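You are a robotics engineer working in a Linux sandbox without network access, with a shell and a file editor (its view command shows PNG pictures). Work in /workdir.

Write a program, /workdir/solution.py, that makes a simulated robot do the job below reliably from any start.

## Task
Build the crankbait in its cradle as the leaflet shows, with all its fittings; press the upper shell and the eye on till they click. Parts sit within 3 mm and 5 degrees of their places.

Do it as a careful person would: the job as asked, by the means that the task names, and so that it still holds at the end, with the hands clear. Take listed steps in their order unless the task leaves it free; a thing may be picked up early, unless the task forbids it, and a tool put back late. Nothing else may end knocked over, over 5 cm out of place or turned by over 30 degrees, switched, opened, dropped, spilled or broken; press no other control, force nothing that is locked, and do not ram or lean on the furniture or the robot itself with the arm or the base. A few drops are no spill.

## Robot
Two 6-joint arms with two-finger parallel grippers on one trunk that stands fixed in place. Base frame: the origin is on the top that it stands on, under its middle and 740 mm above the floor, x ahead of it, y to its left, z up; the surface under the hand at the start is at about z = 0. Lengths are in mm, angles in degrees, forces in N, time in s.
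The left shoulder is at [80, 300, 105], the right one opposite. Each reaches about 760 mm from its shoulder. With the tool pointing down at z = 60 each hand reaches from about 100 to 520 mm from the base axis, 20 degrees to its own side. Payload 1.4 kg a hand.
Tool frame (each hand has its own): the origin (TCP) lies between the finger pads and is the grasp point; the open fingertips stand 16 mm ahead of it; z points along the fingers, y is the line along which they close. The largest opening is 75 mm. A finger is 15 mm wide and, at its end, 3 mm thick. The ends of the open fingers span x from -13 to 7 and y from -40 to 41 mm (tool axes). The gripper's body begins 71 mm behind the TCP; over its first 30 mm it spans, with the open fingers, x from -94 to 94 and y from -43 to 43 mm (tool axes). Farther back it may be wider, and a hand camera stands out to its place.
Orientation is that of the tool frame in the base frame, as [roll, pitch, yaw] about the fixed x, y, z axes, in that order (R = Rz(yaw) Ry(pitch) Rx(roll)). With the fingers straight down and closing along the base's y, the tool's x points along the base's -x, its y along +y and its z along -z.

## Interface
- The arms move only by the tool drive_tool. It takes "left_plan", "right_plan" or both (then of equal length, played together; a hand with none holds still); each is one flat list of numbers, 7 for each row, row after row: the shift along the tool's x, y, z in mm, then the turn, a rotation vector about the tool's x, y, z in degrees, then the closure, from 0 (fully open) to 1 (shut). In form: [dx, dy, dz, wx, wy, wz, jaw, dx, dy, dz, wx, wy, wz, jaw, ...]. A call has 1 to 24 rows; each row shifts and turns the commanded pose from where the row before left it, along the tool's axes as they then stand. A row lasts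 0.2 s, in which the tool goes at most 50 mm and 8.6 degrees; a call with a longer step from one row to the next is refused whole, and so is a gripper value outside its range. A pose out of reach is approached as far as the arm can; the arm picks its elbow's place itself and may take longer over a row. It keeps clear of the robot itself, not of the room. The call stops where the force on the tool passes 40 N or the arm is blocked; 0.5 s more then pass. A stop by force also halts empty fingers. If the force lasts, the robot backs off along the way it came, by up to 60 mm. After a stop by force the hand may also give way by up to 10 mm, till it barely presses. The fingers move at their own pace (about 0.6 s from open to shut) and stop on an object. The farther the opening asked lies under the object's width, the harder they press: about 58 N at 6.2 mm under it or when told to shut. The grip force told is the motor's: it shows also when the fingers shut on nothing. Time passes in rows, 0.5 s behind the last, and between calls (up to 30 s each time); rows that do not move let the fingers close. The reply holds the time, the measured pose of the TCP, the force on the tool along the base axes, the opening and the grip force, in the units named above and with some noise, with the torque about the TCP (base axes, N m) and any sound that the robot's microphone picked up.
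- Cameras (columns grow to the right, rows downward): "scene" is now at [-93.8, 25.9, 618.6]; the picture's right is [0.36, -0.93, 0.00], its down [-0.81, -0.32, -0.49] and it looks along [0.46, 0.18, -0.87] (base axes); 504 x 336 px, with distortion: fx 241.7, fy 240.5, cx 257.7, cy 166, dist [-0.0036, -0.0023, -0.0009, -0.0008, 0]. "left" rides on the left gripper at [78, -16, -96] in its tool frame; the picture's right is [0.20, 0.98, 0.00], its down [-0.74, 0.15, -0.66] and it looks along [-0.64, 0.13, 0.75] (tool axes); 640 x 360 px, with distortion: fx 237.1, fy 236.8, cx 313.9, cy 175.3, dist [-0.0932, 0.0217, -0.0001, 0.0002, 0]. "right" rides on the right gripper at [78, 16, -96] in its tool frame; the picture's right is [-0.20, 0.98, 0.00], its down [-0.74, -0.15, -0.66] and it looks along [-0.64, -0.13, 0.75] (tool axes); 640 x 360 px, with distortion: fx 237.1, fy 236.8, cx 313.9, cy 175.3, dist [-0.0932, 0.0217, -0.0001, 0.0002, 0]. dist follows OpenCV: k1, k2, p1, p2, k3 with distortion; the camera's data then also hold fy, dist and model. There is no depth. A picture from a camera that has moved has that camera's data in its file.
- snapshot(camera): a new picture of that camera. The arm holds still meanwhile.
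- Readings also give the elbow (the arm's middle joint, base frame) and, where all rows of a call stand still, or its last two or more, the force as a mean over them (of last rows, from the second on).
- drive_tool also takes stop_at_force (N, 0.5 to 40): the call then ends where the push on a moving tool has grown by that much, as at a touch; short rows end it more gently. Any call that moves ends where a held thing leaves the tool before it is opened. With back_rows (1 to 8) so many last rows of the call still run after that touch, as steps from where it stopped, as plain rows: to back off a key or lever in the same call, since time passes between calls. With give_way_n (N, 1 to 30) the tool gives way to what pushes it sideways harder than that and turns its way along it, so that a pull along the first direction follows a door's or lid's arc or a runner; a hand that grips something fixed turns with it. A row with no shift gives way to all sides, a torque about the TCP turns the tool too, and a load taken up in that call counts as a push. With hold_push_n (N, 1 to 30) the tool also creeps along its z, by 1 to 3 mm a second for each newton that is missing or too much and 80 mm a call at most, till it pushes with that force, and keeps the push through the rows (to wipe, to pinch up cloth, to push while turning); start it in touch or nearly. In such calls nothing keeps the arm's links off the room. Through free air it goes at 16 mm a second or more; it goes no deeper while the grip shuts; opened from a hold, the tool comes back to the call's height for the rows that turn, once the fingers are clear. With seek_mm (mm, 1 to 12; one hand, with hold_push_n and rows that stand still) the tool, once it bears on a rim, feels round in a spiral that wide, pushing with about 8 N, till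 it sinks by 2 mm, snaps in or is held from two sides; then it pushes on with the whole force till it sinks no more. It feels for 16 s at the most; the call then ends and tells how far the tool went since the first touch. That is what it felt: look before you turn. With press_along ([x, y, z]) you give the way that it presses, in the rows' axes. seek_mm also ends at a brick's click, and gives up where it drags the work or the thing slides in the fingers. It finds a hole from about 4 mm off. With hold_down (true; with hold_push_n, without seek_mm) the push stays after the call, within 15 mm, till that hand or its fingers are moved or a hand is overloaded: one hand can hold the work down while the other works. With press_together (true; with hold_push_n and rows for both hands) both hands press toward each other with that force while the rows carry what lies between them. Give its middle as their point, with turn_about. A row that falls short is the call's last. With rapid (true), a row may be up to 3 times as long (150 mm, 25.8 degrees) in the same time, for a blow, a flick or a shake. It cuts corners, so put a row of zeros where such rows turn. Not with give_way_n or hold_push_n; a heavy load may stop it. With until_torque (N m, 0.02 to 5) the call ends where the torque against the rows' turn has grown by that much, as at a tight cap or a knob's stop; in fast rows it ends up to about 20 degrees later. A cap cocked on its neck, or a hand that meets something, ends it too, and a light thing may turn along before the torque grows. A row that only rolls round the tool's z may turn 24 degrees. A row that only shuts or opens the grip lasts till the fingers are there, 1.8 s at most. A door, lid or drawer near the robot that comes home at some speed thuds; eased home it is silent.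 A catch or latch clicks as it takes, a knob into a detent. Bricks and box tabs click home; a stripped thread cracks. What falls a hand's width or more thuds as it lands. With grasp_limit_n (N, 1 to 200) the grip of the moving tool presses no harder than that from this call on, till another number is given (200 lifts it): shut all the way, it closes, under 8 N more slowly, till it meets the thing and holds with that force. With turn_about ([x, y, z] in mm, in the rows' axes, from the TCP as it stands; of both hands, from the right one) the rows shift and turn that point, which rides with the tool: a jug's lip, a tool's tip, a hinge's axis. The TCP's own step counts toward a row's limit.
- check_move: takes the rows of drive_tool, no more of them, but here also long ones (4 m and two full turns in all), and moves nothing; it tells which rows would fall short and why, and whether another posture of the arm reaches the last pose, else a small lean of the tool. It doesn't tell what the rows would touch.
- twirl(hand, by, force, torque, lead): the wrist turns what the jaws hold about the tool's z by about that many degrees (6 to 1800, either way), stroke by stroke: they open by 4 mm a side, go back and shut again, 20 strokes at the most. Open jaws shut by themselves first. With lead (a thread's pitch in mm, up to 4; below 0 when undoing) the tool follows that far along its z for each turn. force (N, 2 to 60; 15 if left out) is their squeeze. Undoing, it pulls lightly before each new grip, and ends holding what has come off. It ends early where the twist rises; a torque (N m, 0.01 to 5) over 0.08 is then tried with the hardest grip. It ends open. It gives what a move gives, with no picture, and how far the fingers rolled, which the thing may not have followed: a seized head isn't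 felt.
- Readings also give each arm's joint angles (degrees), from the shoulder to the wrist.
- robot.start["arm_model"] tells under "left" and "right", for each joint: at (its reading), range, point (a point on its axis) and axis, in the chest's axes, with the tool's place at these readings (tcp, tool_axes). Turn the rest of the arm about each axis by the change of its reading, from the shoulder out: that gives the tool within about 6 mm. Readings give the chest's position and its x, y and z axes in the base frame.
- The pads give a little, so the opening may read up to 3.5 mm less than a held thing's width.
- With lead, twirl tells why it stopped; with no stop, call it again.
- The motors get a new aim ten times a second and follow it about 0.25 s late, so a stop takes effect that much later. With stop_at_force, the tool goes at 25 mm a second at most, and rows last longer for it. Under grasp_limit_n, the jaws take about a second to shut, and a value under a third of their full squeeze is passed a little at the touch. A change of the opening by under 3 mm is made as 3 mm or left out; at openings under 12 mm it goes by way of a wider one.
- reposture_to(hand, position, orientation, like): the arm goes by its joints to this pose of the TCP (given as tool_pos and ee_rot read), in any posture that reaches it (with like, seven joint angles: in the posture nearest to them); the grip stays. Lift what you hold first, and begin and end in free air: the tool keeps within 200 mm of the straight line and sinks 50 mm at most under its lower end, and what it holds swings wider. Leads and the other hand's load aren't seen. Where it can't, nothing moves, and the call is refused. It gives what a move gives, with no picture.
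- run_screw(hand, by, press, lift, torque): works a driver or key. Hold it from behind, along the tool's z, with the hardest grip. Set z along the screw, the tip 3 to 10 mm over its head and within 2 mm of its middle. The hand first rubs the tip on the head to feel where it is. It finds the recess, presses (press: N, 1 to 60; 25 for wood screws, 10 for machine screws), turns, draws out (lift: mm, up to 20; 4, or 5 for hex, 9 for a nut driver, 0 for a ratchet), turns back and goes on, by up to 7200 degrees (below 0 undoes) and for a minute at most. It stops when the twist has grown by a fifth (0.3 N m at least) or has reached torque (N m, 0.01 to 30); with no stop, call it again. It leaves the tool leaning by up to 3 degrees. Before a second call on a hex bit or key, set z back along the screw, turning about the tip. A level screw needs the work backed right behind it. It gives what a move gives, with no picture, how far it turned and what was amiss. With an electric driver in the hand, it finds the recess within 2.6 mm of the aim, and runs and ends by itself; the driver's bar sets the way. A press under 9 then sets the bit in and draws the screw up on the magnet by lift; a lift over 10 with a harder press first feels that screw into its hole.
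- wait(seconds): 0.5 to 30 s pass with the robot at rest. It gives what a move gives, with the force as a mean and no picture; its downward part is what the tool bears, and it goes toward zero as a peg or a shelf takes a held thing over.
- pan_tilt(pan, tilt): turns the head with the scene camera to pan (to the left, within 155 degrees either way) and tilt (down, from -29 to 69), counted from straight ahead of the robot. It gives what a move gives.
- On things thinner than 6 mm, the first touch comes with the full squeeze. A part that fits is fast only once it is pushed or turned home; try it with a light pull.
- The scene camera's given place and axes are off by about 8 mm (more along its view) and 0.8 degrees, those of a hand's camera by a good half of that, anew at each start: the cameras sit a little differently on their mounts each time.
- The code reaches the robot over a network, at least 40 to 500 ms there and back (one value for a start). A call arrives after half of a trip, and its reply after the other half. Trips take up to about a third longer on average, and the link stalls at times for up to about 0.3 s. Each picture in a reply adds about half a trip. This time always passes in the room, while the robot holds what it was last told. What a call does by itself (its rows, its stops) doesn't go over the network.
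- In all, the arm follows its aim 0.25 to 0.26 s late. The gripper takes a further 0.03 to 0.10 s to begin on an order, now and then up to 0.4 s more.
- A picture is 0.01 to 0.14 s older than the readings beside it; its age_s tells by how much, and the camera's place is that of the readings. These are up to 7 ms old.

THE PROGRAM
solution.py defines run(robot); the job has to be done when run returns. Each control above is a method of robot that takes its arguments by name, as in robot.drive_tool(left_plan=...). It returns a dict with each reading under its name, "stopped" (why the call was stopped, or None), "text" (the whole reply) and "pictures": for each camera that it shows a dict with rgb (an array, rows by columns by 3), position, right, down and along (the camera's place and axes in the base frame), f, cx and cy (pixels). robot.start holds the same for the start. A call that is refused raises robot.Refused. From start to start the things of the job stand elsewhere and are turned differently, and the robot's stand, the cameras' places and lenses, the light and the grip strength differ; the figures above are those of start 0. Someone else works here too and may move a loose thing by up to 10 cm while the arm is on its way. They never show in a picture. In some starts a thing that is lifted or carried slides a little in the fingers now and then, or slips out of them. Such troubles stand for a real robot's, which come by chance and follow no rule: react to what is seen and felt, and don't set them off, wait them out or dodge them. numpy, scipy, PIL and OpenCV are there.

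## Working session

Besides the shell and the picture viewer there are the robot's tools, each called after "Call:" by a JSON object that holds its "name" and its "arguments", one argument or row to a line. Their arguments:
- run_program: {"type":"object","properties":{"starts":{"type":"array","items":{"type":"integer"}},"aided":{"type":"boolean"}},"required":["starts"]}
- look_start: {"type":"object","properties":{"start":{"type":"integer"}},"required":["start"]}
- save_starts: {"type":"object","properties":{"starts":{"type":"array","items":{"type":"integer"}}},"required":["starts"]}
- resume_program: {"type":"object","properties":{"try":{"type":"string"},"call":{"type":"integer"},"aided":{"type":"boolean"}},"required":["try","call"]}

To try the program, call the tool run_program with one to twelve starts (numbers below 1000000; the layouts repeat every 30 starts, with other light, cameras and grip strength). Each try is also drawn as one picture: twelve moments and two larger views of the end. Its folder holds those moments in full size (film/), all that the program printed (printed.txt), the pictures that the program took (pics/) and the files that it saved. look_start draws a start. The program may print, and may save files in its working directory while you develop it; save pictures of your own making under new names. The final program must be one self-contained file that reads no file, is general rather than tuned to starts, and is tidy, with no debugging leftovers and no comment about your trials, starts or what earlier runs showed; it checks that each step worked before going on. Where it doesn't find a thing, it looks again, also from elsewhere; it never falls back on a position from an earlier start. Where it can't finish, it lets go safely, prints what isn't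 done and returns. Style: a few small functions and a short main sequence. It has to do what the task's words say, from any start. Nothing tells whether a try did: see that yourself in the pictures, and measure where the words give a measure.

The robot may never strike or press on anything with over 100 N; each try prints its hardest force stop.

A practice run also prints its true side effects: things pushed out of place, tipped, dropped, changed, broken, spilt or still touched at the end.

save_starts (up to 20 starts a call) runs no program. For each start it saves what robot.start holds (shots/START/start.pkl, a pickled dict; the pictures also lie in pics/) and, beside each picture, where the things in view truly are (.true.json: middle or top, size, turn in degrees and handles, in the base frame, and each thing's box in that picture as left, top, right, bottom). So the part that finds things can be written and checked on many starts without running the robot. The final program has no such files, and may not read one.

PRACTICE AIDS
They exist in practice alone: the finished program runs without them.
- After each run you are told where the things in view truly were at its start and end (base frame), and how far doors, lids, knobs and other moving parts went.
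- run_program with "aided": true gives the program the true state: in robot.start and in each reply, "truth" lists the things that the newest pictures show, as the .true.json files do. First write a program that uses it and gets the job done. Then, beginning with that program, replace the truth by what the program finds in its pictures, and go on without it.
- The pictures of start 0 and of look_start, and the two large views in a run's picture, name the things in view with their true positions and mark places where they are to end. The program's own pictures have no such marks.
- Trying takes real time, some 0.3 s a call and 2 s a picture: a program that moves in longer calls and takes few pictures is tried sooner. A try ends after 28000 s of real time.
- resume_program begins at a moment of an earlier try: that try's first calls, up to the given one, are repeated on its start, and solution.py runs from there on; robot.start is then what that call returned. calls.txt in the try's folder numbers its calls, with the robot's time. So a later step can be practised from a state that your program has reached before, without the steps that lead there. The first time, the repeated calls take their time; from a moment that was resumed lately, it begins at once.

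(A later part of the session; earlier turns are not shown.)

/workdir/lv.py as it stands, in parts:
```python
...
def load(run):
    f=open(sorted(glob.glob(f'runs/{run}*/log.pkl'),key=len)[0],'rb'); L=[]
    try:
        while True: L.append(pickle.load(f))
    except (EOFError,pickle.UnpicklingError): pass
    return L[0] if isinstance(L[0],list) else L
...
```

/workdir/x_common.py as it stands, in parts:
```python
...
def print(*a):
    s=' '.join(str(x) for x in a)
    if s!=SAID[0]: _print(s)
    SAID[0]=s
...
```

```bash
cd /workdir && cat src/f_parts.py src/h_plan.py
```

```text
# ---------------------------------------------------------------- the parts and the ways to hold them

PAD, PADS = np.array([(7, -30), (7, 16), (-4.5, 16), (-47, -30)]), at(1, 0, 11)


class Grip:
    """A tool pose in a part's frame, and the part's width between the pads."""

    def __init__(self, T, width, cost=0.):
        self.T, self.width, self.cost = T, width, cost


def pinch(x, y, z, low, yaw, lean):
    """The tool pose with the pads on a point and the fingertips no lower than low."""
    corners = moved(hand(0, 0, 0, 0, lean), np.insert(PAD, 1, 0, axis=1))
    lowest = corners[:, 2].argmin()
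    height = corners[:, 2] - corners[lowest, 2]
    near = np.interp(z - low, height[lowest::-1], corners[lowest::-1, 0])
    far = np.interp(z - low, height[lowest:], corners[lowest:, 0])
    return at(x, y, low, yaw) @ hand(-min((near + far) / 2, near + 8), 0, -corners[lowest, 2], 0, lean)


def pinches(width, yaws, *holds, rest=np.eye(4), leans=range(-30, 41, 10)):
    """Grips at every lean for each hold (x, y, z, low, cost) on a part that lies in some pose of rest."""
    return [Grip(inv(rest) @ pinch(*hold, yaw, lean), width, cost) for *hold, cost in holds for yaw in yaws
            for lean in leans]


def shell_grips(z, *depths):
    return [grip for x in (-15, -30, 0, -45, 18, 38, 58)
            for grip in pinches(2 * half_width(x) + 1, (0, 180), *[(x, 0, z, low, cost + abs(x + 15) / 10)
                                                                   for low, cost in depths])]


def slug_grips(width):
    standing, lying = range(-65, 66, 5), (-110, -90, 90, 110)
    return [Grip(hand(0, 0, z, 0, lean) @ at(-1.25, 0, -13.5), width, cost)
            for z, leans, cost in [(15, standing, 0), (17.5, standing, 1), (14, lying, 4)] for lean in leans]


def hanger_grips():
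    tipped = [Grip(hand(0, y, 1.25, yaw, lean) @ at(-1.25, 0, -13), 12.2, 6)
              for y in (-17.5, -20) for yaw in (90, -90) for lean in (-65, -50, -35, 35, 50, 65)]
    holds = [(0, y, 1.5, low, cost) for y, low, cost in [(-21.5, -2.5, 0), (-20, -2.5, 1), (-18.5, -2.5, 3)]]
    flush = [grip for lean in range(-30, 41, 10) for low in (-.6, .3)
             for grip in pinches(12.2, (90, -90), (0, -17.8, 1.5, low, 4 + low + abs(lean) / 5), leans=[lean])]
    return pinches(12.2, (90, -90), *holds) + flush + tipped


def fin_grips():
    return pinches(44, (0, 180), (52, 0, 1.5, -2.5, 0), (52, 0, 1.5, -.6, 2), (52, 0, 1.5, .3, 4))


def lip_grips():
    """By its faces or, when it has fallen over, by its ends: leaning far enough to stand it up, or just to move it."""
    grips = pinches(2.8, (0, 180), (14, 0, 7, 2, 0), (29, 0, 4, -4, 1))
    for side in (1, -1):
        fallen = at(z=1.4) @ turn(x=90 * side)
        grips += pinches(48, [90 * side], (24, -1.5 * side, 1.4, .3, 20), rest=fallen, leans=(44, 47))
        grips += pinches(48, [90 * side], (24, 0, 1.4, .3, 20), rest=fallen, leans=(-20, 0, 20))
    return grips


def eye_grips():
    leans = -33, -20, 0, 20, 35, 45
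    return (pinches(12, [0], (0, 0, 5.5, 2.8, 0), (0, 0, 6.5, 4.8, 5))
            + pinches(12, (0, 180), (0, 0, 6, 1.5, 5), rest=at(z=6) @ turn(y=90) @ at(z=-4.2), leans=leans)
            + pinches(12, [0], (0, 0, 4, .8, 5), rest=at(z=8) @ turn(x=180), leans=leans))


class Thing:
    """Something on the table. Its pose T, once known, may ride on an arm, a mark or another thing."""

    def __init__(self, name, shape):
        self.name, self.whole, self.host, self.anchor, self.offset, self.seen = name, shape, None, None, None, False
        self.slug, self.shell = shape in (WEIGHT, RATTLE), shape in (LOWER, UPPER)
        self.round, self.small = self.slug or shape is EYE, np.ptp(shape.corners[:, 0]) < 100

    @property
    def shape(self):
        return self.whole if self.held else self.whole.sunk if self.inserted else self.whole.loose

    @property
    def known(self):
        return self.offset is not None and getattr(self.anchor, 'known', True)

    @property
    def held(self):
        return isinstance(self.anchor, Arm) or isinstance(self.anchor, Thing) and self.anchor.held

    @property
    def inserted(self):
        return self.host is not None and self.anchor is self.host

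    @property
    def middle(self):
        return moved(self.T, self.shape.middle)

    @property
    def T(self):
        return self.offset if self.anchor is None else self.anchor.T @ self.offset

    def forget(self):
        self.anchor = self.offset = None

    def put(self, T, anchor=None):
        self.anchor, self.offset = anchor, T if anchor is None else inv(anchor.T) @ T


class Hook:
    """How a part is hooked in: the corner that dips first, its tilt, from where it slides home, and how near."""

    def __init__(self, corner, tilt, start, leeway):
        self.corner, self.slide, self.leeway = corner, -np.r_[start, 0], leeway
        self.entry = at(*start) @ at(*corner) @ turn(*tilt) @ inv(at(*corner))


class Part(Thing):
    """A thing that goes to a seat on its host; it starts to engage at a depth over that seat."""

    def __init__(self, name, shape, host, seat, depth, grips, on_board=None, hook=None, spots=()):
        super().__init__(name, shape)
        self.host, self.seat, self.depth, self.grips = host, seat, depth, grips
        self.on_board, self.hook, self.spots = on_board, hook, spots
        self.foot, self.rise = shape.corners[:, 2].min(), 3 if self.slug else 2 if shape is EYE else 0
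        self.placed = self.flat = self.balked = False
        self.grip, self.clicks, self.tries = None, 0, 0

    @property
    def goal(self):
        return self.host.T @ self.seat

    def doubt(self):
        """Takes the part to be in its seat, till a look has shown whether it is."""
        self.placed = False
        self.put(self.goal, self.host)

    def twins(self, T):
        """The poses that look the same as this one."""
        turns = [turn(z=yaw) for yaw in range(0, 360, 15)] if self.round else [at()]
        flips = [at(), at(z=20 * self.slug) @ turn(x=180)] if self.slug or self.shape is LIP else [at()]
        return np.array([T @ flip @ spin for flip in flips for spin in turns])


def leaflet(cradle):
    """The parts in the order in which they go in."""
    lower = Part('lower shell', LOWER, cradle, at(z=24), 8, shell_grips(-3, (-8.5, 0), (-5, 3)))
    slugs = [Part(f'{name} {k % 2 + 1}', shape, lower, at(x, y, -10.5), 10.5, slug_grips(2 * radius - 1.2))
             for k, ((x, y, radius), (name, shape)) in
             enumerate(zip(POCKETS, 2 * [('weight', WEIGHT)] + 2 * [('rattle', RATTLE)]))]
    hangers = [Part(f'hanger {k + 1}', HANGER, lower, at(x, y, -3), 3, hanger_grips(), at(-66 + 50 * k, -52, 22.3),
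                    Hook((8, 3, 0), (-11, 6), (-3, -2), 1.15)) for k, (x, y) in enumerate(RECESSES)]
    diving_lip = Part('lip', LIP, lower, SLIT @ at(1.2), 11, lip_grips(), at(-75, 6, 26),
                      Hook((0, 1.4, -10.8), (-11, -4), (3, -1.4), 3.5))
    tail_fin = Part('fin', FIN, lower, at(65, 0, -3), 3, fin_grips(), at(21, -60, 22),
                    Hook((0, 6.5, 0), (-6, -11), (2, -3), 2.3))
    upper = Part('upper shell', UPPER, lower, at(.6), 10, shell_grips(6, (1.8, 0), (4.5, 3)),
                 spots=[(0, 0), (-42, 4), (50, 0)])
    return [lower, *slugs, *hangers, diving_lip, tail_fin, upper,
            Part('eye', EYE, upper, at(*SOCKET, 10), 4, eye_grips(), at(45, 10, 18), spots=3 * [(0, 0)])]


# ---------------------------------------------------------------- planning

GAP, HOVER = 6, 36


def hand_cloud():
    """Points on the hand with its fingers shut, and the way that each goes as they open."""
    finger = [(x, y, z) for z in (16, 13, 10, 6, 2, -3, -9, -16, -23, -30, -38)
              for x in np.linspace(7, np.interp(z, [-46, -30, -9, 16], [-70, -47, -27, -4.5]), 5)
              for y in np.linspace(0, GAP + np.interp(z, [-46, -30, -9, 16], [30, 16.2, 7.7, 2.8]), 3)]
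    body = [*itertools.product(np.linspace(-90, 7, 9), np.linspace(-52, 52, 9), [-46]),
            *itertools.product((62, 78, 94), (-32, 0, 32), (-80, -112)),
            *np.vstack([level(circle(-44, 0, 42, 8), z) for z in (-100, -150, -200, -250)])]
    return (np.vstack([finger, np.multiply(finger, (1, -1, 1)), body]),
            np.repeat([(0, .5, 0), (0, -.5, 0), (0, 0, 0)], [len(finger), len(finger), len(body)], axis=0))


HAND, SPREAD = hand_cloud()


def cloud(arm):
    """Points on a hand and on what it holds, in the tool frame."""
    points = HAND + (arm.opening - 2 * GAP * (not arm.load)) * SPREAD
    return np.vstack([points, moved(arm.load.offset, arm.load.shape.corners)]) if arm.load else points


def sunk(maps, tools, clouds):
    """How deep the points that ride on each tool pose lie under each height map."""
    points = clouds @ tools[:, :3, :3].swapaxes(1, 2) + tools[:, None, :3, 3]
    k = cells(points)
    return [(heights[k] - points[..., 2]).max(1) for heights in maps]


def effort(arm, tools, widths, ground, hover=HOVER, slack=0):
    """How awkward each tool pose is; infinite where it cannot be had, even with some slack."""
    shape, widths = tools.shape[:-2], np.broadcast_to(widths, tools.shape[:-2]).ravel()
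    tools = tools.reshape(-1, 4, 4)
    cost = np.full(len(tools), np.inf)
    likely = np.nonzero((arm.links.solve(tools, rounds=0)[1] > -8) & (tools[:, 2, 2] < -.5))[0]
    for k in np.array_split(likely, len(likely) // 400 + 1):
        q, room = arm.solve(tools[k], 2)
        room = np.minimum(room - 2.5, arm.solve(at(z=hover) @ tools[k], 2)[1]) if hover else room - 2.5
        hard, soft = sunk(ground, tools[k], HAND + widths[k, None, None] * SPREAD)
        steep = np.maximum(-tools[k, 2, :3] @ unit(np.array([-78, 0, 112])), .2)
        awkward = np.minimum(1 / steep ** 2 - 1, 7) + 4 * (1 + tools[k, 2, 2])
        tight = np.maximum([(8 - room) / 3, soft / 4, 2 * hard, (60 - q[:, 2]) / 3 * bool(hover)], 0).sum(0)
        snagged = sum(np.maximum(0, 6 - norm(q - snag, axis=1) / 5) for snag in arm.snags)
        cost[k] = np.where((room > -slack / 2) & (hard < .1 + slack), awkward + tight + snagged, np.inf)
    return cost.reshape(shape)


def free_stops(part, ground):
    """Poses for a part on the bare mat (spot, yaw), and how tight a place each is."""
    room = cv2.distanceTransform((ground[1] < 3).astype(np.uint8), cv2.DIST_L2, 5)
    spots = np.mgrid[130:460:30, -330:460:30].reshape(2, -1).T
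    spots = spots[np.argsort(norm(spots - (200, 0), axis=1))]
    stops = np.array([at(*spot, -part.foot) for spot in spots])[:, None] @ [turn(z=yaw) for yaw in range(0, 360, 15)]
    corners = np.vstack(part.shape.solids)
    body = np.vstack([corners, (corners + corners.mean(0)) / 2])
    room = room[cells(body @ stops[..., :3, :3].swapaxes(-1, -2) + stops[..., None, :3, 3])].min(-1)
    good = np.nonzero(room.max(1) > 12)[0][:36]
    return stops[good], np.where(room > 8, np.maximum(30 - room, 0) / 4, np.inf)[good]


def route(bench, part, aside=False):
    """A part's next move, to its seat or to a stop on the mat.

    Gives the arm, the grip, the poses in which to take and to leave the part, and whether that is its seat.
    """
    ground, holder = bench.ground(part), part.anchor if part.held else None
    grips = part.grips + ([Grip(inv(part.offset), holder.opening)] if holder else [])
    G, widths, extra = (np.array([getattr(grip, key) for grip in grips]) for key in ('T', 'width', 'cost'))

    def table(poses, wanted, slack=0):
        cost = np.full(poses.shape[:-2] + wanted.shape, np.inf)
        for a, (arm, k) in enumerate(zip(bench.arms, wanted)):
            cost[..., a, k] = effort(arm, poses[..., None, :, :] @ G[k], widths[k], ground, slack=slack) + extra[k] / 2
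        return cost

    every = np.ones((2, len(grips)), bool)
    starts, ends = part.twins(part.T), part.twins(at(z=part.rise) @ part.goal)
    take, give = table(starts, every & (not holder), 3 * (part.tries > 6)), table(ends, every)
    if holder:
        take[0, bench.arms.index(holder), -1] = 0
        give[..., -1] = table(ends, take[0] == 0, 4)[..., -1]
    if part.hook:
        entry = table(at(z=part.depth) @ ends @ part.hook.entry, every, 4)
        give = np.maximum(give, np.minimum(entry, give + 15))
    total = take.min(0) + give + 1000 * aside
    seats, bother = len(ends), 25 if part.shape is LIP else 7 if part.slug else 12
    if total.min() > bother + 2:
        stops, tight = free_stops(part, ground)
        onward = (table(stops, np.isfinite(give.min(0))) + give.min(0)).min((2, 3))
        onward = onward.min(1, keepdims=True) if part.round else onward
        onward = np.minimum(onward, 40 + norm(stops[..., :3, 3] - part.goal[:3, 3], axis=-1) / 20)
        askew = holder or starts[:, 2, 2].max() < .9
        for tilt in (0, -8, 8, -16, 16, 90, 104) if askew else (0,):
            trouble = bother + (tilt / 10) ** 2 + 40 * (0 < abs(tilt) < 90 and part.shape is LIP)
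            if trouble > total.min():
                break
            leaning = turn(x=tilt) if part.shape is HANGER or part.shape is LIP and tilt >= 90 else turn(y=tilt)
            leave = at(z=part.foot - moved(leaning, part.shape.corners)[:, 2].min()) @ stops @ leaning
            if tilt == 90:
                onward = np.minimum(table(leave, every & (G[:, 2, 2] < -.5)).min((2, 3)), 60)
            cost = take.min(0) + table(at(z=2) @ leave, np.isfinite(take.min(0)), 4 if holder else 2) + trouble
            total = np.concatenate([total, (cost + (onward + tight)[..., None, None]).reshape(-1, *every.shape)])
            ends = np.concatenate([ends, leave.reshape(-1, 4, 4)])
    if not np.isfinite(total.min()):
        raise Trouble(f'no hand can move the {part.name}')
    end, a, g = np.unravel_index(total.argmin(), total.shape)
    return bench.arms[a], grips[g], starts[take[:, a, g].argmin()], ends[end], end < seats


def swing(bench, arm, goal):
    """Takes an arm to joint angles, over what stands on the table."""
    if arm.parked or arm.adrift or abs(arm.trim).max() > 1.5:
        arm.reset_aim()
    start, ground, points = arm.aim + arm.trim, bench.ground()[1:], cloud(arm)
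    s = np.linspace(0, 1, 41)[:, None]
    bump, options = np.minimum(1, 6 * np.minimum(s, 1 - s)), []
    for lift in (0, 3, 6, 10, 15, 22, 30, 40):
        path = start + (goal - start) * (np.clip(1.25 * s - .125, 0, 1) if lift else s) - bump * [0, lift, 0, 0, 0, 0]
        path[:, 1] = np.maximum(path[:, 1], min(-50, start[1], goal[1]))
        poses = arm.pose(path)
        away = np.minimum(*(norm(poses[:, :2, 3] - end[:2, 3], axis=1) for end in poses[[0, -1]]))
        depth = sunk(ground, poses, points)[0] + np.minimum(8 + away / 2, 30)
        cramp = np.maximum(-arm.links.room(path, poses), 0).sum()
        options.append((np.maximum(depth, 0).sum() + 100 * cramp + lift, lift, path, poses))
    _, _, path, poses = min(options, key=lambda option: option[:2])
    hops = np.array([unstep(inv(a) @ b) for a, b in zip(poses, poses[1:])])
    pace = [norm(hops[:, :3], axis=1) / 38, norm(hops[:, 3:], axis=1) / 7.5, abs(np.diff(path[:, 0])) / 7]
    rows = np.r_[0, np.cumsum(np.max(pace, 0) + 1e-6)]
    marks = np.linspace(0, rows[-1], int(rows[-1]) + 2)[1:]
    if not arm.play(np.array([np.interp(marks, rows, angles) for angles in path.T]).T):
        raise Trouble(f'the {arm.side} arm was stopped on its way')


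def park(bench, arm):
    if not arm.parked:
        swing(bench, arm, PARKED)
        arm.parked = True


def travel(bench, arm, T):
    """Takes a hand to a pose in free air, with the other one out of the way."""
    park(bench, bench.arms[arm is bench.arms[0]])
    swing(bench, arm, arm.solve(T)[0])


def view(bench, point, distance, arms=None, shun=()):
    """Looks at a point from about a distance, and from another side than any of the eyes to shun."""
    ground, options = [bench.ground()[1] + margin for margin in (10, 50)], []
    turned = np.array([hand(0, 0, 0, yaw, lean) for yaw in range(0, 360, 15) for lean in range(-30, 56, 7)])
    for arm, farther, aside in itertools.product(arms or bench.arms, (1, .85, 1.25), (0, -.55, .55)):
        cameras, tools = turned @ arm.mount, turned.copy()
        rays = cameras[:, :3, :3] @ unit(np.array([aside, -.35, 1]))
        tools[:, :3, 3] = point - farther * distance * rays - cameras[:, :3, 3]
        cost = 3 * arm.parked + 8 * abs(farther - 1) + 3 * abs(aside) + 6 * (1 + rays[:, 2])
        cost += abs(arm.links.solve(tools, rounds=0)[0] - arm.q).max(1) / 100
        for eye in shun:
            apart = .4 if norm((eye - point)[:2]) < 1 else .85
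            cost += 12 * np.maximum(0, 1 - norm(rays - unit(point - eye), axis=1) / apart)
        k = cost < min([option[0] for option in options], default=np.inf)
        if k.any():
            cost = cost[k] + effort(arm, tools[k], 75, ground, 0)
            options.append((cost.min(), arm, tools[k][cost.argmin()]))
    cost, arm, T = min(options, key=lambda option: option[0])
    if not np.isfinite(cost):
        raise Trouble('no hand camera can look there')
    travel(bench, arm, T)
    return bench.look(arm)
```

```bash
cd /workdir && python lv.py 027_start105 498 501 v | head; python - <<'E'
from lv import *
L=load('027_start105')
for e in L:
    if 497<=e['n']<=507 and e['kind']=='drive_tool':
        r=e['r']; print(e['n'], r['left_tool_pos'], r['left_ee_rot'], r['left_joint angles'], r['left_contact_force'], r['left_moment'], np.round(np.reshape(e['kw']['left_plan'],(-1,7)).sum(0),1), {k:v for k,v in e['kw'].items() if k!='left_plan'})
        if e['n'] in (502,503): print(r['text'][:900])
E
cat src/e_arm.py
```

```text
#498 eye refit<pick<advance l tip [ 316.8 -166.4   69.3] o24.2 F0.6 b fit [ 307.7 -170.3   18. ] y178.4 t0.0 s0.91 n96 true [310, -175, 22] y-107 t0
#501 eye refit<pick<advance l tip [ 314.7 -168.5   37.8] o24.2 F-0.3 b fit [ 308.  -170.2   18. ] y178.9 t0.0 s0.96 n96 true [310, -175, 22] y-107 t0
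497 [311.9, -164.2, 86.5] [175.9, -29.0, 5.1] [74.0, 48.0, 0.0, 55.4, 66.1, 117.5, -104.5] [-0.7, 1.1, 0.6] [0.04, 0.03, 0.02] [-87.9  53.3  -6.3  -4.2   3.4  40.6   4.1] {}
499 [312.1, -170.1, 61.2] [176.6, -29.3, 4.1] [74.3, 49.9, 0.0, 57.9, 61.9, 117.8, -105.1] [-1.5, 4.2, -0.4] [-0.04, -0.03, -0.02] [-9.9 -2.8 13.8 -0.1 -0.3  0.1  9.5] {}
500 [310.9, -166.4, 55.8] [177.2, -29.2, 3.7] [74.3, 49.4, 0.0, 60.0, 60.9, 117.8, -105.1] [-1.0, 0.3, -0.3] [-0.01, 0.03, 0.01] [-1.4 -5.2 -1.4 -0.1  0.   0.   8.2] {}
502 [311.2, -166.4, 44.2] [176.3, -29.6, 4.7] [74.3, 49.4, 0.0, 62.7, 57.5, 118.1, -104.6] [-0.2, 1.4, 0.0] [0.02, -0.04, 0.0] [-7.2 -0.6 14.7  0.1  0.1 -0.6  3.4] {}
clock: 1211.3
left_tool_pos: [311.2, -166.4, 44.2]
left_ee_rot: [176.3, -29.6, 4.7]
left_contact_force: [-0.2, 1.4, 0.0]
left_moment: [0.02, -0.04, 0.0]
left_opening: 24.2
left_grasp_force: 0.0
left_joint angles: [74.3, 49.4, 0.0, 62.7, 57.5, 118.1, -104.6]
left_elbow: [120.3, 88.0, 277.0]
right_tool_pos: [304.7, -388.5, 544.7]
right_ee_rot: [-41.1, 89.6, -61.3]
right_contact_force: [-0.2, -0.3, 0.4]
right_moment: [-0.03, 0.01, -0.01]
right_opening: 55.0
right_grasp_force: 0.2
right_joint angles: [-19.2, -20.4, 0.0, 55.5, 54.6, 90.9, -0.2]
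right_elbow: [-7.9, -276.0, 352.0]
left joints allow a turn about the tool's z of: [10.0, -70.0]
chest position: [-0.0, 0.0, 104.9]
chest axes: [[1.0, 0.0, 0.0], [0.0, 1.0, 0.0], [0.0, 0.0, 1.0]]
head pan, tilt: [14.3, 55.3]
503 [312.0, -166.7, 44.8] [176.0, -29.5, 5.0] [74.2, 49.5, 0.0, 62.5, 57.5, 118.0, -104.4] [-0.4, 2.3, -0.5] [0.01, 0.01, 0.01] [-0.8 -0.1  1.3 -0.   0.  -0.   2. ] {}
clock: 1212.7
left_tool_pos: [312.0, -166.7, 44.8]
left_ee_rot: [176.0, -29.5, 5.0]
left_contact_force: [-0.4, 2.3, -0.5]
left_moment: [0.01, 0.01, 0.01]
left_opening: 24.2
left_grasp_force: 0.0
left_joint angles: [74.2, 49.5, 0.0, 62.5, 57.5, 118.0, -104.4]
left_elbow: [119.9, 88.1, 275.9]
right_tool_pos: [304.7, -388.5, 544.7]
right_ee_rot: [-41.0, 89.6, -61.2]
right_contact_force: [-0.7, 0.2, -0.8]
right_moment: [0.01, -0.02, -0.04]
right_opening: 55.0
right_grasp_force: 0.1
right_joint angles: [-19.2, -20.4, 0.0, 55.5, 54.6, 90.9, -0.2]
right_elbow: [-7.9, -276.0, 352.0]
left joints allow a turn about the tool's z of: [10.0, -70.0]
chest position: [-0.0, 0.0, 104.9]
chest axes: [[1.0, 0.0, 0.0], [0.0, 1.0, 0.0], [0.0, 0.0, 1.0]]
head pan, tilt: [14.3, 55.3]
504 [311.9, -168.0, 44.8] [175.5, -29.4, 5.2] [74.2, 49.5, 0.0, 62.5, 57.2, 117.8, -104.4] [0.4, -0.9, 0.3] [0.01, 0.02, 0.06] [-0.7 -0.1  1.3  0.  -0.  -0.   2.7] {}
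505 [312.5, -167.8, 45.5] [175.6, -29.8, 5.2] [74.3, 49.5, 0.0, 62.5, 57.2, 118.3, -104.4] [-0.3, -0.3, -0.5] [-0.02, -0.01, -0.01] [0. 0. 0. 0. 0. 0. 1.] {'grasp_limit_n': 45}
506 [313.4, -167.5, 45.9] [175.6, -29.9, 5.3] [74.2, 49.5, 0.0, 62.6, 57.1, 118.3, -104.4] [0.6, -2.7, 0.5] [0.0, 0.01, 0.0] [ 4.8 -0.2 -5.1 -0.6  0.5 -0.4  2. ] {}
507 [314.6, -167.3, 80.4] [175.6, -29.9, 5.4] [74.1, 48.7, 0.0, 56.0, 64.4, 118.3, -104.5] [0.8, -3.2, 0.5] [0.05, -0.01, -0.01] [ 19.3   2.5 -30.7   0.1   0.1  -0.1   5.8] {}


# ---------------------------------------------------------------- the arms

DOWN = turn(y=180)
FENCE = 485  # how far out the right hand may go, unless the board shows that the table goes on
JOINTS = [0, 1, 3, 4, 5, 6]
PARKED = np.array([-20, -20, 55, 55, 90, 0])
SLACK = np.array([.25, .7, .6, .5, .5, .5])
STIFFNESS = 1000 * np.radians([85, 85, 85, 9, 10, 10])
WIGGLE = np.outer([*np.linspace(2.1, .9, 10) * (-1) ** np.arange(10), 0], [.3, .7, -.55, .5, .55, .5])


def hand(x, y, z, yaw=0., lean=0.):
    """A tool pose with the fingers down, leaning toward the heading yaw."""
    return at(x, y, z, yaw) @ turn(y=-lean) @ DOWN


def clicked(reply):
    return any(sound in reply['text'].partition('heard')[2] for sound in ('click', 'snap'))


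class Errors:
    """A Kalman filter for the gap between the arms' readings and the truth.

    For each arm it holds the joints' zeros and sag, the base's and the tool's
    offset, and a drift that holds only near the last posture. For each landmark
    it holds x, y and yaw.
    """
    ARM = np.array([1, 1.5, 1.5, 2.5, 2, 1.5, 0, 1, 1.5, 3, 3, 0, 3, 3, 3, .5, .7, .05,
                    1, 1, 2, .5, .5, .5, .7, .7, .7, .2, .2, .2])

    def __init__(self):
        self.x, self.cov = np.zeros(0), np.zeros((0, 0))

    def add(self, values, sigmas):
        self.x, self.cov = np.r_[self.x, values], block_diag(self.cov, spread(*sigmas))
        return np.arange(len(self.x) - len(values), len(self.x))

    def fade(self, slots, kept, sigmas):
        scale = np.ones(len(self.x))
        scale[slots] = kept
        self.x, self.cov = self.x * scale, self.cov * np.outer(scale, scale)
        self.cov[slots, slots] += (1 - kept ** 2) * sigmas ** 2

    def learn(self, miss, slots, noise):
        """Takes in that miss(), which depends on these slots, should be zero, unless that is too unlikely."""
        def miss_at(x):
            self.x = x
            return miss()

        old, J = self.x, np.zeros((6, len(self.x)))
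        now = miss_at(old)
        J[:, slots] = np.array([miss_at(old + d) - now for d in .01 * np.eye(len(old))[slots]]).T / .01
        firmness = np.linalg.inv(J @ self.cov @ J.T + noise)
        gain, x = self.cov @ J.T @ firmness, old
        for _ in range(3):
            surprise = miss_at(x) + J @ (old - x)
            x = old - gain @ surprise
        likely = surprise @ firmness @ surprise < 80
        self.x, self.cov = (x, self.cov - gain @ J @ self.cov) if likely else (old, self.cov)
        return likely


class Mark:
    """The place of a landmark, kept in the filter."""

    def __init__(self, errors, T):
        self.errors, self.slots = errors, errors.add([*T[:2, 3], yaw_of(T)], [20, 20, 8])

    @property
    def T(self):
        x, y, yaw = self.errors.x[self.slots]
        return at(x, y, 0, yaw)


class Linkage:
    """An arm's joints. Angles and poses may come in stacks."""

    def __init__(self, model, chest):
        self.rest, self.range, axes, points = (np.array(model[key], float)[JOINTS]
                                               for key in ('at', 'range', 'axis', 'point'))
        self.axes, self.points = unit(axes), points + chest
        self.tool = frame(model['tool_axes'], np.add(model['tcp'], chest))
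        self.twists = np.zeros((6, 4, 4))
        self.twists[:, :3, :3] = np.cross(np.eye(3), self.axes[:, None])
        self.twists[:, :3, 3] = np.cross(self.points, self.axes)
        base, shoulder, elbow, hinge, swivel, roll = self.points
        wrist = roll + self.axes[5] * ((swivel - roll) @ self.axes[5])
        self.wrist = inv(self.tool) @ [*wrist, 1]
        self.shoulder = (shoulder - base)[2] + 1j * norm((shoulder - base)[:2])
        self.senses = np.sign(self.axes[range(6), [2, 1, 1, 1, 0, 2]])
        self.fence = FENCE if self.points[0, 1] < 0 else np.inf
        self.lengths = norm(elbow - shoulder), norm(hinge - elbow), norm(wrist - hinge)

    def chain(self, q):
        """The tool's pose, and each joint's axis and place."""
        a = np.radians(q - self.rest)[..., None, None]
        links = np.eye(4) + np.sin(a) * self.twists + (1 - np.cos(a)) * (self.twists @ self.twists)
        for j in range(1, 6):
            links[..., j, :, :] = links[..., j - 1, :, :] @ links[..., j, :, :]
        axes, points = ((links[..., :3, :3] @ v[..., None])[..., 0] for v in (self.axes, self.points))
        return links[..., 5, :, :] @ self.tool, axes, points + links[..., :3, 3]

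    def pose(self, q, errors=None):
        """The tool's pose as it reads or, given the arm's errors, as it truly is."""
        T, axes, points = self.chain(q)
        if errors is None:
            return T
        lever = np.cross(axes, (T @ [-30, 0, -110, 1])[..., None, :3] - points)[..., 2] / 300
        bent = self.chain(q + errors[:6] + errors[6:12] * lever)[0]
        return step(errors[12:18]) @ bent @ step(errors[18:24] + errors[24:])

    def strain(self, q, point, force):
        """How far the soft joints must be told past their place for a point of the tool to push with a force."""
        T, axes, points = self.chain(q)
        return np.cross(axes, (T @ [*point, 1])[..., None, :3] - points) @ force / STIFFNESS

    def bends(self, T):
        """The angles between the links for a pose, by the plain geometry of the arm."""
        wrist = (T @ self.wrist)[..., :3] - self.points[0]
        heading = np.arctan2(wrist[..., 1], wrist[..., 0])
        x, y, z = ((T[..., 0, k] + 1j * T[..., 1, k]) * np.exp(-1j * heading) for k in range(3))
        pitch = np.arctan2(-z.real, -T[..., 2, 2])
        upper, fore, drop = self.lengths
        reach = wrist[..., 2] + 1j * norm(wrist[..., :2], axis=-1) - self.shoulder + drop * np.exp(1j * pitch)
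        elbow = np.arccos(np.clip((abs(reach) ** 2 - upper ** 2 - fore ** 2) / (2 * upper * fore), -1, 1))
        lift = np.angle(reach / (upper + fore * np.exp(1j * elbow)))
        swivel, roll = np.arctan2(z.imag, np.hypot(z.real, T[..., 2, 2])), np.arctan2(-x.imag, y.imag)
        return self.senses * np.degrees(np.stack([heading, lift, elbow, pitch - lift - elbow, swivel, roll], -1))

    def solve(self, T, errors=None, rounds=5):
        """The angles for a pose, and the room that they have."""
        zero, aim = self.rest - self.bends(self.tool), T
        for _ in range(rounds):
            aim = aim @ np.linalg.solve(self.pose(zero + self.bends(aim), errors), T)
        q = zero + self.bends(aim)
        return q, self.room(q, aim)

    def room(self, q, T):
        """How many degrees a posture keeps from the limits, a stretched elbow, the fence and the robot itself."""
        side = np.array([1, np.sign(self.points[0, 1]), 1])
        wrist, grip, camera = ((T @ p)[..., :3] * side for p in (self.wrist, [-28, 0, -37, 1], [64, 0, -131, 1]))
        balls = [(grip, (60, 300, 46), 152), (camera, (60, 300, 75), 128), (grip, (20, -300, 60), 175),
                 (camera, (60, -300, 75), 128), (wrist, (30, -300), 155), (grip, (0, 0), 110), (camera, (0, 0), 62)]
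        clear = [norm(point[..., :len(centre)] - centre, axis=-1) - radius for point, centre, radius in balls]
        clear += [self.fence - radius - point[..., 1] for point, radius in [(wrist, 60), (grip, 75), (camera, 45)]]
        clear += [norm(wrist[..., :2] - (60, 300), axis=-1) / 2 - 22, q[..., 2] - 25, 2 * (89 - q[..., 0])]
        return np.minimum(np.minimum(q - self.range[:, 0], self.range[:, 1] - q).min(-1), np.min(clear, 0) / 2)


class Arm:
    """One arm, steered in its joints: q is where they read, aim where they are told to go."""

    def __init__(self, robot, side, errors):
        self.robot, self.side, self.errors = robot, side, errors
        self.links = Linkage(robot.start['arm_model'][side], robot.start['chest position'])
        self.slots = errors.add(0 * Errors.ARM, Errors.ARM)
        self.read(robot.start)
        self.aim, self.seen_at, self.trim, self.gape, self.load = self.q, self.q, np.zeros(6), 75, None
        self.mount = inv(self.links.pose(self.q)) @ Picture(robot.start['pictures'][side]).camera
        self.told_mount, self.told_sums = self.mount, np.c_[.02 * np.eye(6), np.zeros(6)]
        self.parked = self.adrift = False
        self.cast, self.clicks, self.gripping, self.snags = (0, 0), 0, 0., []

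    def read(self, reply):
        T = at(*reply[self.side + '_tool_pos'])
        T[:3, :3] = Rotation.from_euler('xyz', reply[self.side + '_ee_rot'], degrees=True).as_matrix()
        self.q = self.links.solve(T)[0]
        self.opening = reply[self.side + '_opening']
        self.tangled = abs(np.array(reply[self.side + '_joint angles'])[JOINTS] - self.q).max() > 30

    def pose(self, q):
        return self.links.pose(q, self.errors.x[self.slots])

    @property
    def T(self):
        return self.pose(self.q)

    def solve(self, T, rounds=4):
        return self.links.solve(T, self.errors.x[self.slots], rounds)

    def rows(self, path):
        """Rows that take the aim through these angles; steps that are too long are halved."""
        path, jaw = np.vstack([self.aim, *path]), np.clip(1 - self.gape / 75, 0, 1)
        while True:
            poses = self.links.pose(path)
            rows = np.array([[*unstep(inv(a) @ b), jaw] for a, b in zip(poses, poses[1:])])
            long = np.nonzero((norm(rows[:, :3], axis=1) > 45) | (norm(rows[:, 3:6], axis=1) > 8.3))[0]
            if not len(long):
                return rows
            path = np.insert(path, long + 1, (path[long] + path[long + 1]) / 2, axis=0)

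    def play(self, path, **options):
        """Runs the joints through these angles; false if the arm was stopped."""
        path = np.clip(np.array(path) - self.trim, *(self.links.range + (.3, -.3)).T)
        rows, self.parked = self.rows(path), False
        for k in range(0, len(rows), 24):
            try:
                reply = self.robot.drive_tool(**{self.side + '_plan': rows[k:k + 24].ravel().tolist()}, **options)
            except self.robot.Refused as refusal:
                self.aim = self.q
                raise Trouble(f'a move was refused ({refusal})') from refusal
            self.read(reply)
            self.clicks += clicked(reply)
            halted = reply['stopped'] or 'out of reach' in reply['text']
            self.aim, self.adrift = (self.q, True) if halted else (path[-1], self.adrift)
            self.snags += [path[-1]] * bool(halted)
            if self.load and (self.opening < self.gripping / 2 or 'left the tool' in str(reply['stopped'])):
                part, self.load = self.load, None
                part.put(at(z=12 - part.middle[2]) @ part.T)
                raise Trouble(f'the {part.name} slipped out')
            if halted:
                return False
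        return True

    def reset_aim(self):
        """Tells the robot the aim outright. Rows count from its last command, and a stop of either arm shifts that."""
        aim = PARKED if self.tangled else self.aim
        T = self.links.pose(aim)
        angles = Rotation.from_matrix(T[:3, :3]).as_euler('xyz', degrees=True)
        with contextlib.suppress(self.robot.Refused):
            self.read(self.robot.reposture_to(hand=self.side, position=T[:3, 3].tolist(), orientation=angles.tolist(),
                                              like=np.insert(aim, 2, 0).tolist()))
            self.aim, self.trim, self.adrift = aim, np.zeros(6), False

    def line(self, T, pace=12):
        """Angles along the straight way to a pose."""
        start = self.T
        way = unstep(inv(start) @ T)
        count = int(max(norm(way[:3]) / pace, norm(way[3:]) / 5)) + 1
        path, room = self.solve(np.array([start @ step(way * (k + 1) / count) for k in range(count)]))
        if room[-1] < -1.5:
            raise Trouble(f'the {self.side} arm does not reach there')
        return path

    def lead(self, path):
        """A path with each joint led by as much as its friction holds it back."""
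        return path + SLACK * np.clip((path - np.vstack([self.q, path[:-1]])) * len(path) / .1, -1, 1)

    def move(self, T, pace=12):
        path = self.line(T, pace)
        return self.play([*self.lead(path), self.lead(path)[-1], path[-1]])

    def wiggle(self, T):
        """Goes to a pose with a dying wiggle of all joints, which gets past their friction; gives the joints' miss."""
        path = self.line(T)
        self.play([*self.lead(path), *(path[-1] + WIGGLE * self.links.senses)])
        return self.q - path[-1]

    def settle(self, T):
        """Goes to a pose in free air exactly."""
        for _ in range(3):
            miss = np.clip(self.wiggle(T), -3, 3)
            self.trim = np.clip(self.trim + miss * np.where(abs(miss) > .45, .8, .3), -5, 5)
            if abs(miss).max() < .55:
                break

    def bear(self, point, *stages):
        """Goes through stages (pose, force, rows), while a point of the tool pushes with that force."""
        path, last = [], self.q
        for T, force, count in stages:
            q = self.line(T)[-1]
            q = q + self.links.strain(q, point, force)
            path.extend(np.linspace(last, q, count + 1)[1:])
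            last = q
        return self.play(self.lead(np.array(path)))

    def set_jaws(self, opening, force=200):
        self.gape = opening
        self.play([self.aim + self.trim], grasp_limit_n=force)

    def snapshot(self):
        """A picture. The joints creep, so they are read anew from the camera's told place, less its steady offset."""
        reply = self.robot.snapshot(camera=self.side)
        self.clicks += clicked(reply)
        picture = Picture(reply['pictures'][self.side], cast=self.cast)
        told, read = picture.camera @ inv(self.told_mount), self.links.pose(self.q)
        axes = np.c_[np.eye(3), read[:3, :3]]
        self.told_sums += axes.T @ np.c_[axes, (told - read)[:3, 3]]
        told[:3, 3] -= axes @ np.linalg.solve(self.told_sums[:, :6], self.told_sums[:, 6])
        picture.arm, picture.q = self, self.links.solve(told)[0]
        self.errors.fade(self.slots[24:], .8 * np.exp(-norm(picture.q - self.seen_at) / 25), Errors.ARM[24:])
        self.q = self.seen_at = picture.q
        return picture
```

View /workdir/v/a.png

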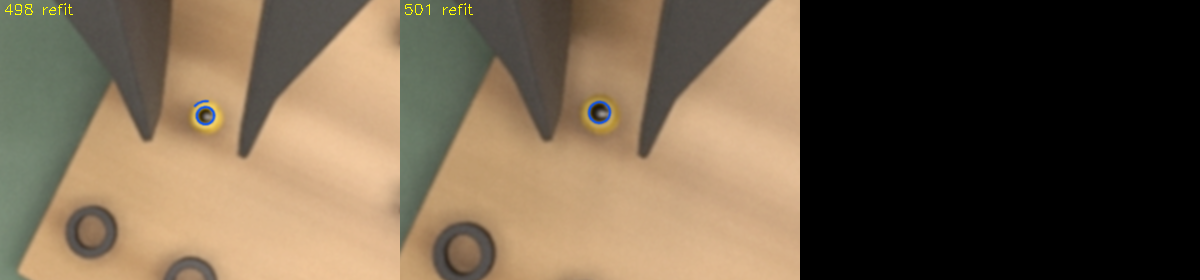

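```bash
cd /workdir && cat x_common.py x8.py | head -120; cat t12.py | head -50
```

```text
import pickle, time, traceback, sys
np.set_printoptions(precision=1,suppress=True,linewidth=200)
CAP=900; TAG=['']; PEND=[]; OUT=[]; SAID=['']
_print=print
def print(*a):
    s=' '.join(str(x) for x in a)
    if s!=SAID[0]: _print(s)
    SAID[0]=s
def log(e,keep=False):
    if not OUT: OUT.append(open('log.pkl','wb'))
    PEND.append(e)
    while len(PEND)>12: pickle.dump(PEND.pop(0),OUT[0])
    OUT[0].flush()
def dump():
    while PEND: pickle.dump(PEND.pop(0),OUT[0])
    OUT[0].flush()
class Cap(Exception): pass
class Spy:
    """counts calls, keeps texts and truth"""
    def __init__(s,robot,n=0): s.robot,s.start,s.n,s.truth,s.Refused=robot,robot.start,n,[],robot.Refused
    def __getattr__(s,name):
        if name.startswith('__'): raise AttributeError(name)
        def call(**kw):
            if s.n>=CAP: raise Cap()
            r=getattr(s.robot,name)(**kw); s.n+=1
            if name=='snapshot': s.truth=r.get('truth') or []
            else: s.last=r
            log(dict(kind=name,n=s.n,tag=TAG[0],kw=kw,where=sys._getframe(2).f_code.co_name+'<'+sys._getframe(3).f_code.co_name,r={k:v for k,v in r.items() if k not in('pictures','truth')}))
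            if r.get('stopped') or 'heard' in r['text']: print('  #%d'%s.n,str(r.get('stopped') or '')[17:60],*[l[:50] for l in r['text'].split('\n') if 'heard' in l])
            return r
        return call
def note_(bench,text): log(dict(kind='note',n=bench.robot.n,tag=TAG[0],text=text))
_look=Bench.look
def _logged(bench,arm):
    p=_look(bench,arm)
    e=dict(kind='look',n=bench.robot.n,tag=TAG[0],where=sys._getframe(1).f_code.co_name+'<'+sys._getframe(2).f_code.co_name+'<'+sys._getframe(3).f_code.co_name,side=arm.side,rgb=cv2.imencode('.png',p.rgb)[1],cal=(p.focal,p.centre,p.lens),cast=p.cast,camera=p.camera,tool=arm.T,q=arm.q,aim=arm.aim+arm.trim,opening=arm.opening,push=bench.robot.last[arm.side+'_contact_force'][2],
        T={t.name:t.T for t in bench.known()},seen=[t.name for t in bench.things if t.seen],truth=bench.robot.truth,fits=[],grip=arm.load.grip.T if arm.load else None)
    log(e); p.fits=e['fits']; return p
Bench.look=_logged
_locate=locate; _fit=fit
WSUNK,RSUNK,WLOOSE,EYEL=WEIGHT.sunk,RATTLE.sunk,WEIGHT.loose,EYE.loose
def note(picture,shape,f,guess):
    if hasattr(picture,'fits'): picture.fits.append(([k for k,v in globals().items() if v is shape][:1],f.T,f.score,f.count,guess))
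    return f
def locate(picture,shape,guesses,cov,*a,**k): return note(picture,shape,_locate(picture,shape,guesses,cov,*a,**k),guesses[0])
def fit(views,T,*a,**k):
    f=_fit(views,T,*a,**k)
    return note(*views[-1],f,T) if sys._getframe(1).f_code.co_name in('track','seated') else f
_advance=advance; _run=run
def advance(bench,part):
    if TAG[0]!=part.name: _print('#%d'%bench.robot.n,part.name,end='; ')
    TAG[0]=part.name; _advance(bench,part)
def spied(name,show):
    f=globals()[name]
    def g(bench,*a):
        r=f(bench,*a); t=show(r,*a); note_(bench,name+' '+t)
        if r is not None and not r: _print(name[:4]+'-',end=' ')
        return r
    globals()[name]=g
for _n in('hook_in','work_in'): spied(_n,lambda r,arm,part,seat,*_: '%s %s q %s'%(bool(r),seat.T[:3,:3].T@seat.miss(),arm.q.round()))
spied('seated',lambda r,part: str(r)); spied('press',lambda r,part,spot: '%s %s'%(r,spot))
spied('set_down',lambda r,*a: _print('aside',end=' ') or '')
def run(robot):
    robot=Spy(robot); log(dict(kind='start',n=-1,tag='',start=robot.start))
    try: _run(robot)
    except Cap: print('cap')
    except Exception: print(traceback.format_exc()[-700:])
spied('rake',lambda r,*a: _print('rake',end=' ') or '')
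spied('let_down',lambda r,*a: _print('let_down',end=' ') or '')
CAP=850
from lv import *
np.set_printoptions(precision=1)
for d in sorted(glob.glob('runs/027_start*')):
    try: L=load(d[5:])
    except Exception: continue
    for i,e in enumerate(L):
        if e['tag']=='eye' and e['kind']=='look' and e['where'].startswith('press'):
            p=pic_of(e); p.screens=[s for s in p.screens if s[0] is not EYE]
            T=at(z=1)@e['T']['eye']; f=locate(p,EYE,[T],(3,3,.3,1,1,1),12)
            top=moved(T,[0,0,8]); W=e['tool']; side=e['side']
            c=moved(W,[(7,0,16),(-4.5,0,16)]); lean=np.degrees(np.arcsin((c[1,2]-c[0,2])/11.5))
            ay=W[:3,1]; ax=unit(np.cross(UP,ay)); A=np.array([ax,ay,UP])
            low=c[c[:,2].argmin()]
            nxt=[x for x in L[i+1:] if x['kind'] in('drive_tool','note')]
            r0=[x for x in L[:i] if x['kind']=='drive_tool'][-1]['r'][side+'_tool_pos']; s=''
            for x in nxt:
                if x['kind']=='note': s+=x['text'][6:11]; break
                if x['where'].startswith('bear'): s+=' %s %.0f'%(A@(np.array(x['r'][side+'_tool_pos'])-r0),x['r'][side+'_contact_force'][2])
            print(d[7:].replace('_start',' '),e['n'],side[0],'lean %.0f'%lean,'mid-eye',A@(c.mean(0)-top),'seen',(A@(moved(f.T,[0,0,8])-top))[:2],'%.2f'%f.score,s)
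```

```bash
cd /workdir && cat > t14.py <<'E'
from lv import *
np.set_printoptions(precision=1)
rows=[]
for d in sorted(glob.glob('runs/02[67]_start*')):
    try: L=load(d[5:])
    except Exception: continue
    for i,e in enumerate(L):
        if e['kind']=='look' and e['where'].startswith('refit'):
            nx=[]
            for x in L[i+1:i+8]:
                if x['kind']=='drive_tool' and 'descend' in x['where']: nx.append(x)
                elif x['kind'] in('drive_tool','look'): break
            if len(nx)<1: continue
            side=e['side']; r0=[x for x in L[:i] if x['kind']=='drive_tool'][-1]['r']
            R=Rotation.from_euler('xyz',r0[side+'_ee_rot'],degrees=True).as_matrix(); z0=r0[side+'_tool_pos'][2]
            cmd=np.cumsum([(R@np.reshape(x['kw'][side+'_plan'],(-1,7))[:,:3].sum(0))[2] for x in nx]); got=np.array([x['r'][side+'_tool_pos'][2]-z0 for x in nx])
            want=23 if 'shell' in e['tag'] else 18
            F=np.array([x['r'][side+'_contact_force'][2] for x in nx])
            rows.append((d[7:],e['n'],e['tag'],side[0],cmd,got,F,want))
print(len(rows),np.bincount([len(r[4]) for r in rows]))
for r in rows:
    if len(r[4])==3 and r[5][-1]+r[7]>1.5: print(*r[:7])
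E
python t14.py | head -70
```

```text
313 [  0 178  84  51]
6_start34 79 lower shell l [-22.3 -23.8 -25.2] [-20.  -20.  -20.2] [2.7 2.6 4.6]
6_start38 403 upper shell l [-21.9 -23.3 -24.3] [-18.8 -20.4 -20.5] [-0.9  0.2  2.1]
6_start38 456 eye l [-12.9 -14.4 -15.9] [ -7.7  -9.4 -10.5] [ 0.6  0.1 -0.9]
6_start48 114 weight 1 r [-16.8 -17.9 -18.9] [-13.7 -13.8 -15.5] [-0.6 -1.  -0.1]
6_start73 73 lower shell l [-22.4 -23.8 -25.3] [-16.8 -16.8 -16.9] [5.1 3.2 4.4]
6_start77 379 upper shell l [-22.3 -23.8 -25.2] [-15.7 -15.9 -15.9] [3.4 4.7 5.5]
6_start79 458 upper shell l [-22.2 -23.7 -25.1] [-9.2 -9.1 -9.1] [3.8 6.8 6.4]
7_start102 652 upper shell l [-21.5 -22.5 -23.3] [-20.3 -20.5 -20.6] [ 1.3  1.5 -0.6]
7_start105 221 rattle 1 l [-15.9 -17.4 -18.9] [-10.6 -14.6 -12.2] [-0.3  0.5 -0.8]
7_start105 501 eye l [-16.3 -17.8 -19.3] [-11.6 -11.  -11. ] [ 0.  -0.5  0.3]
7_start106 171 weight 2 l [-14.3 -15.8 -17.3] [ -9.5 -10.1 -15.2] [-0.5  0.2  0.3]
7_start111 247 rattle 1 l [-16.6 -18.1 -19.6] [-12.9 -14.4 -15.5] [-0.5 -0.7 -0.2]
```

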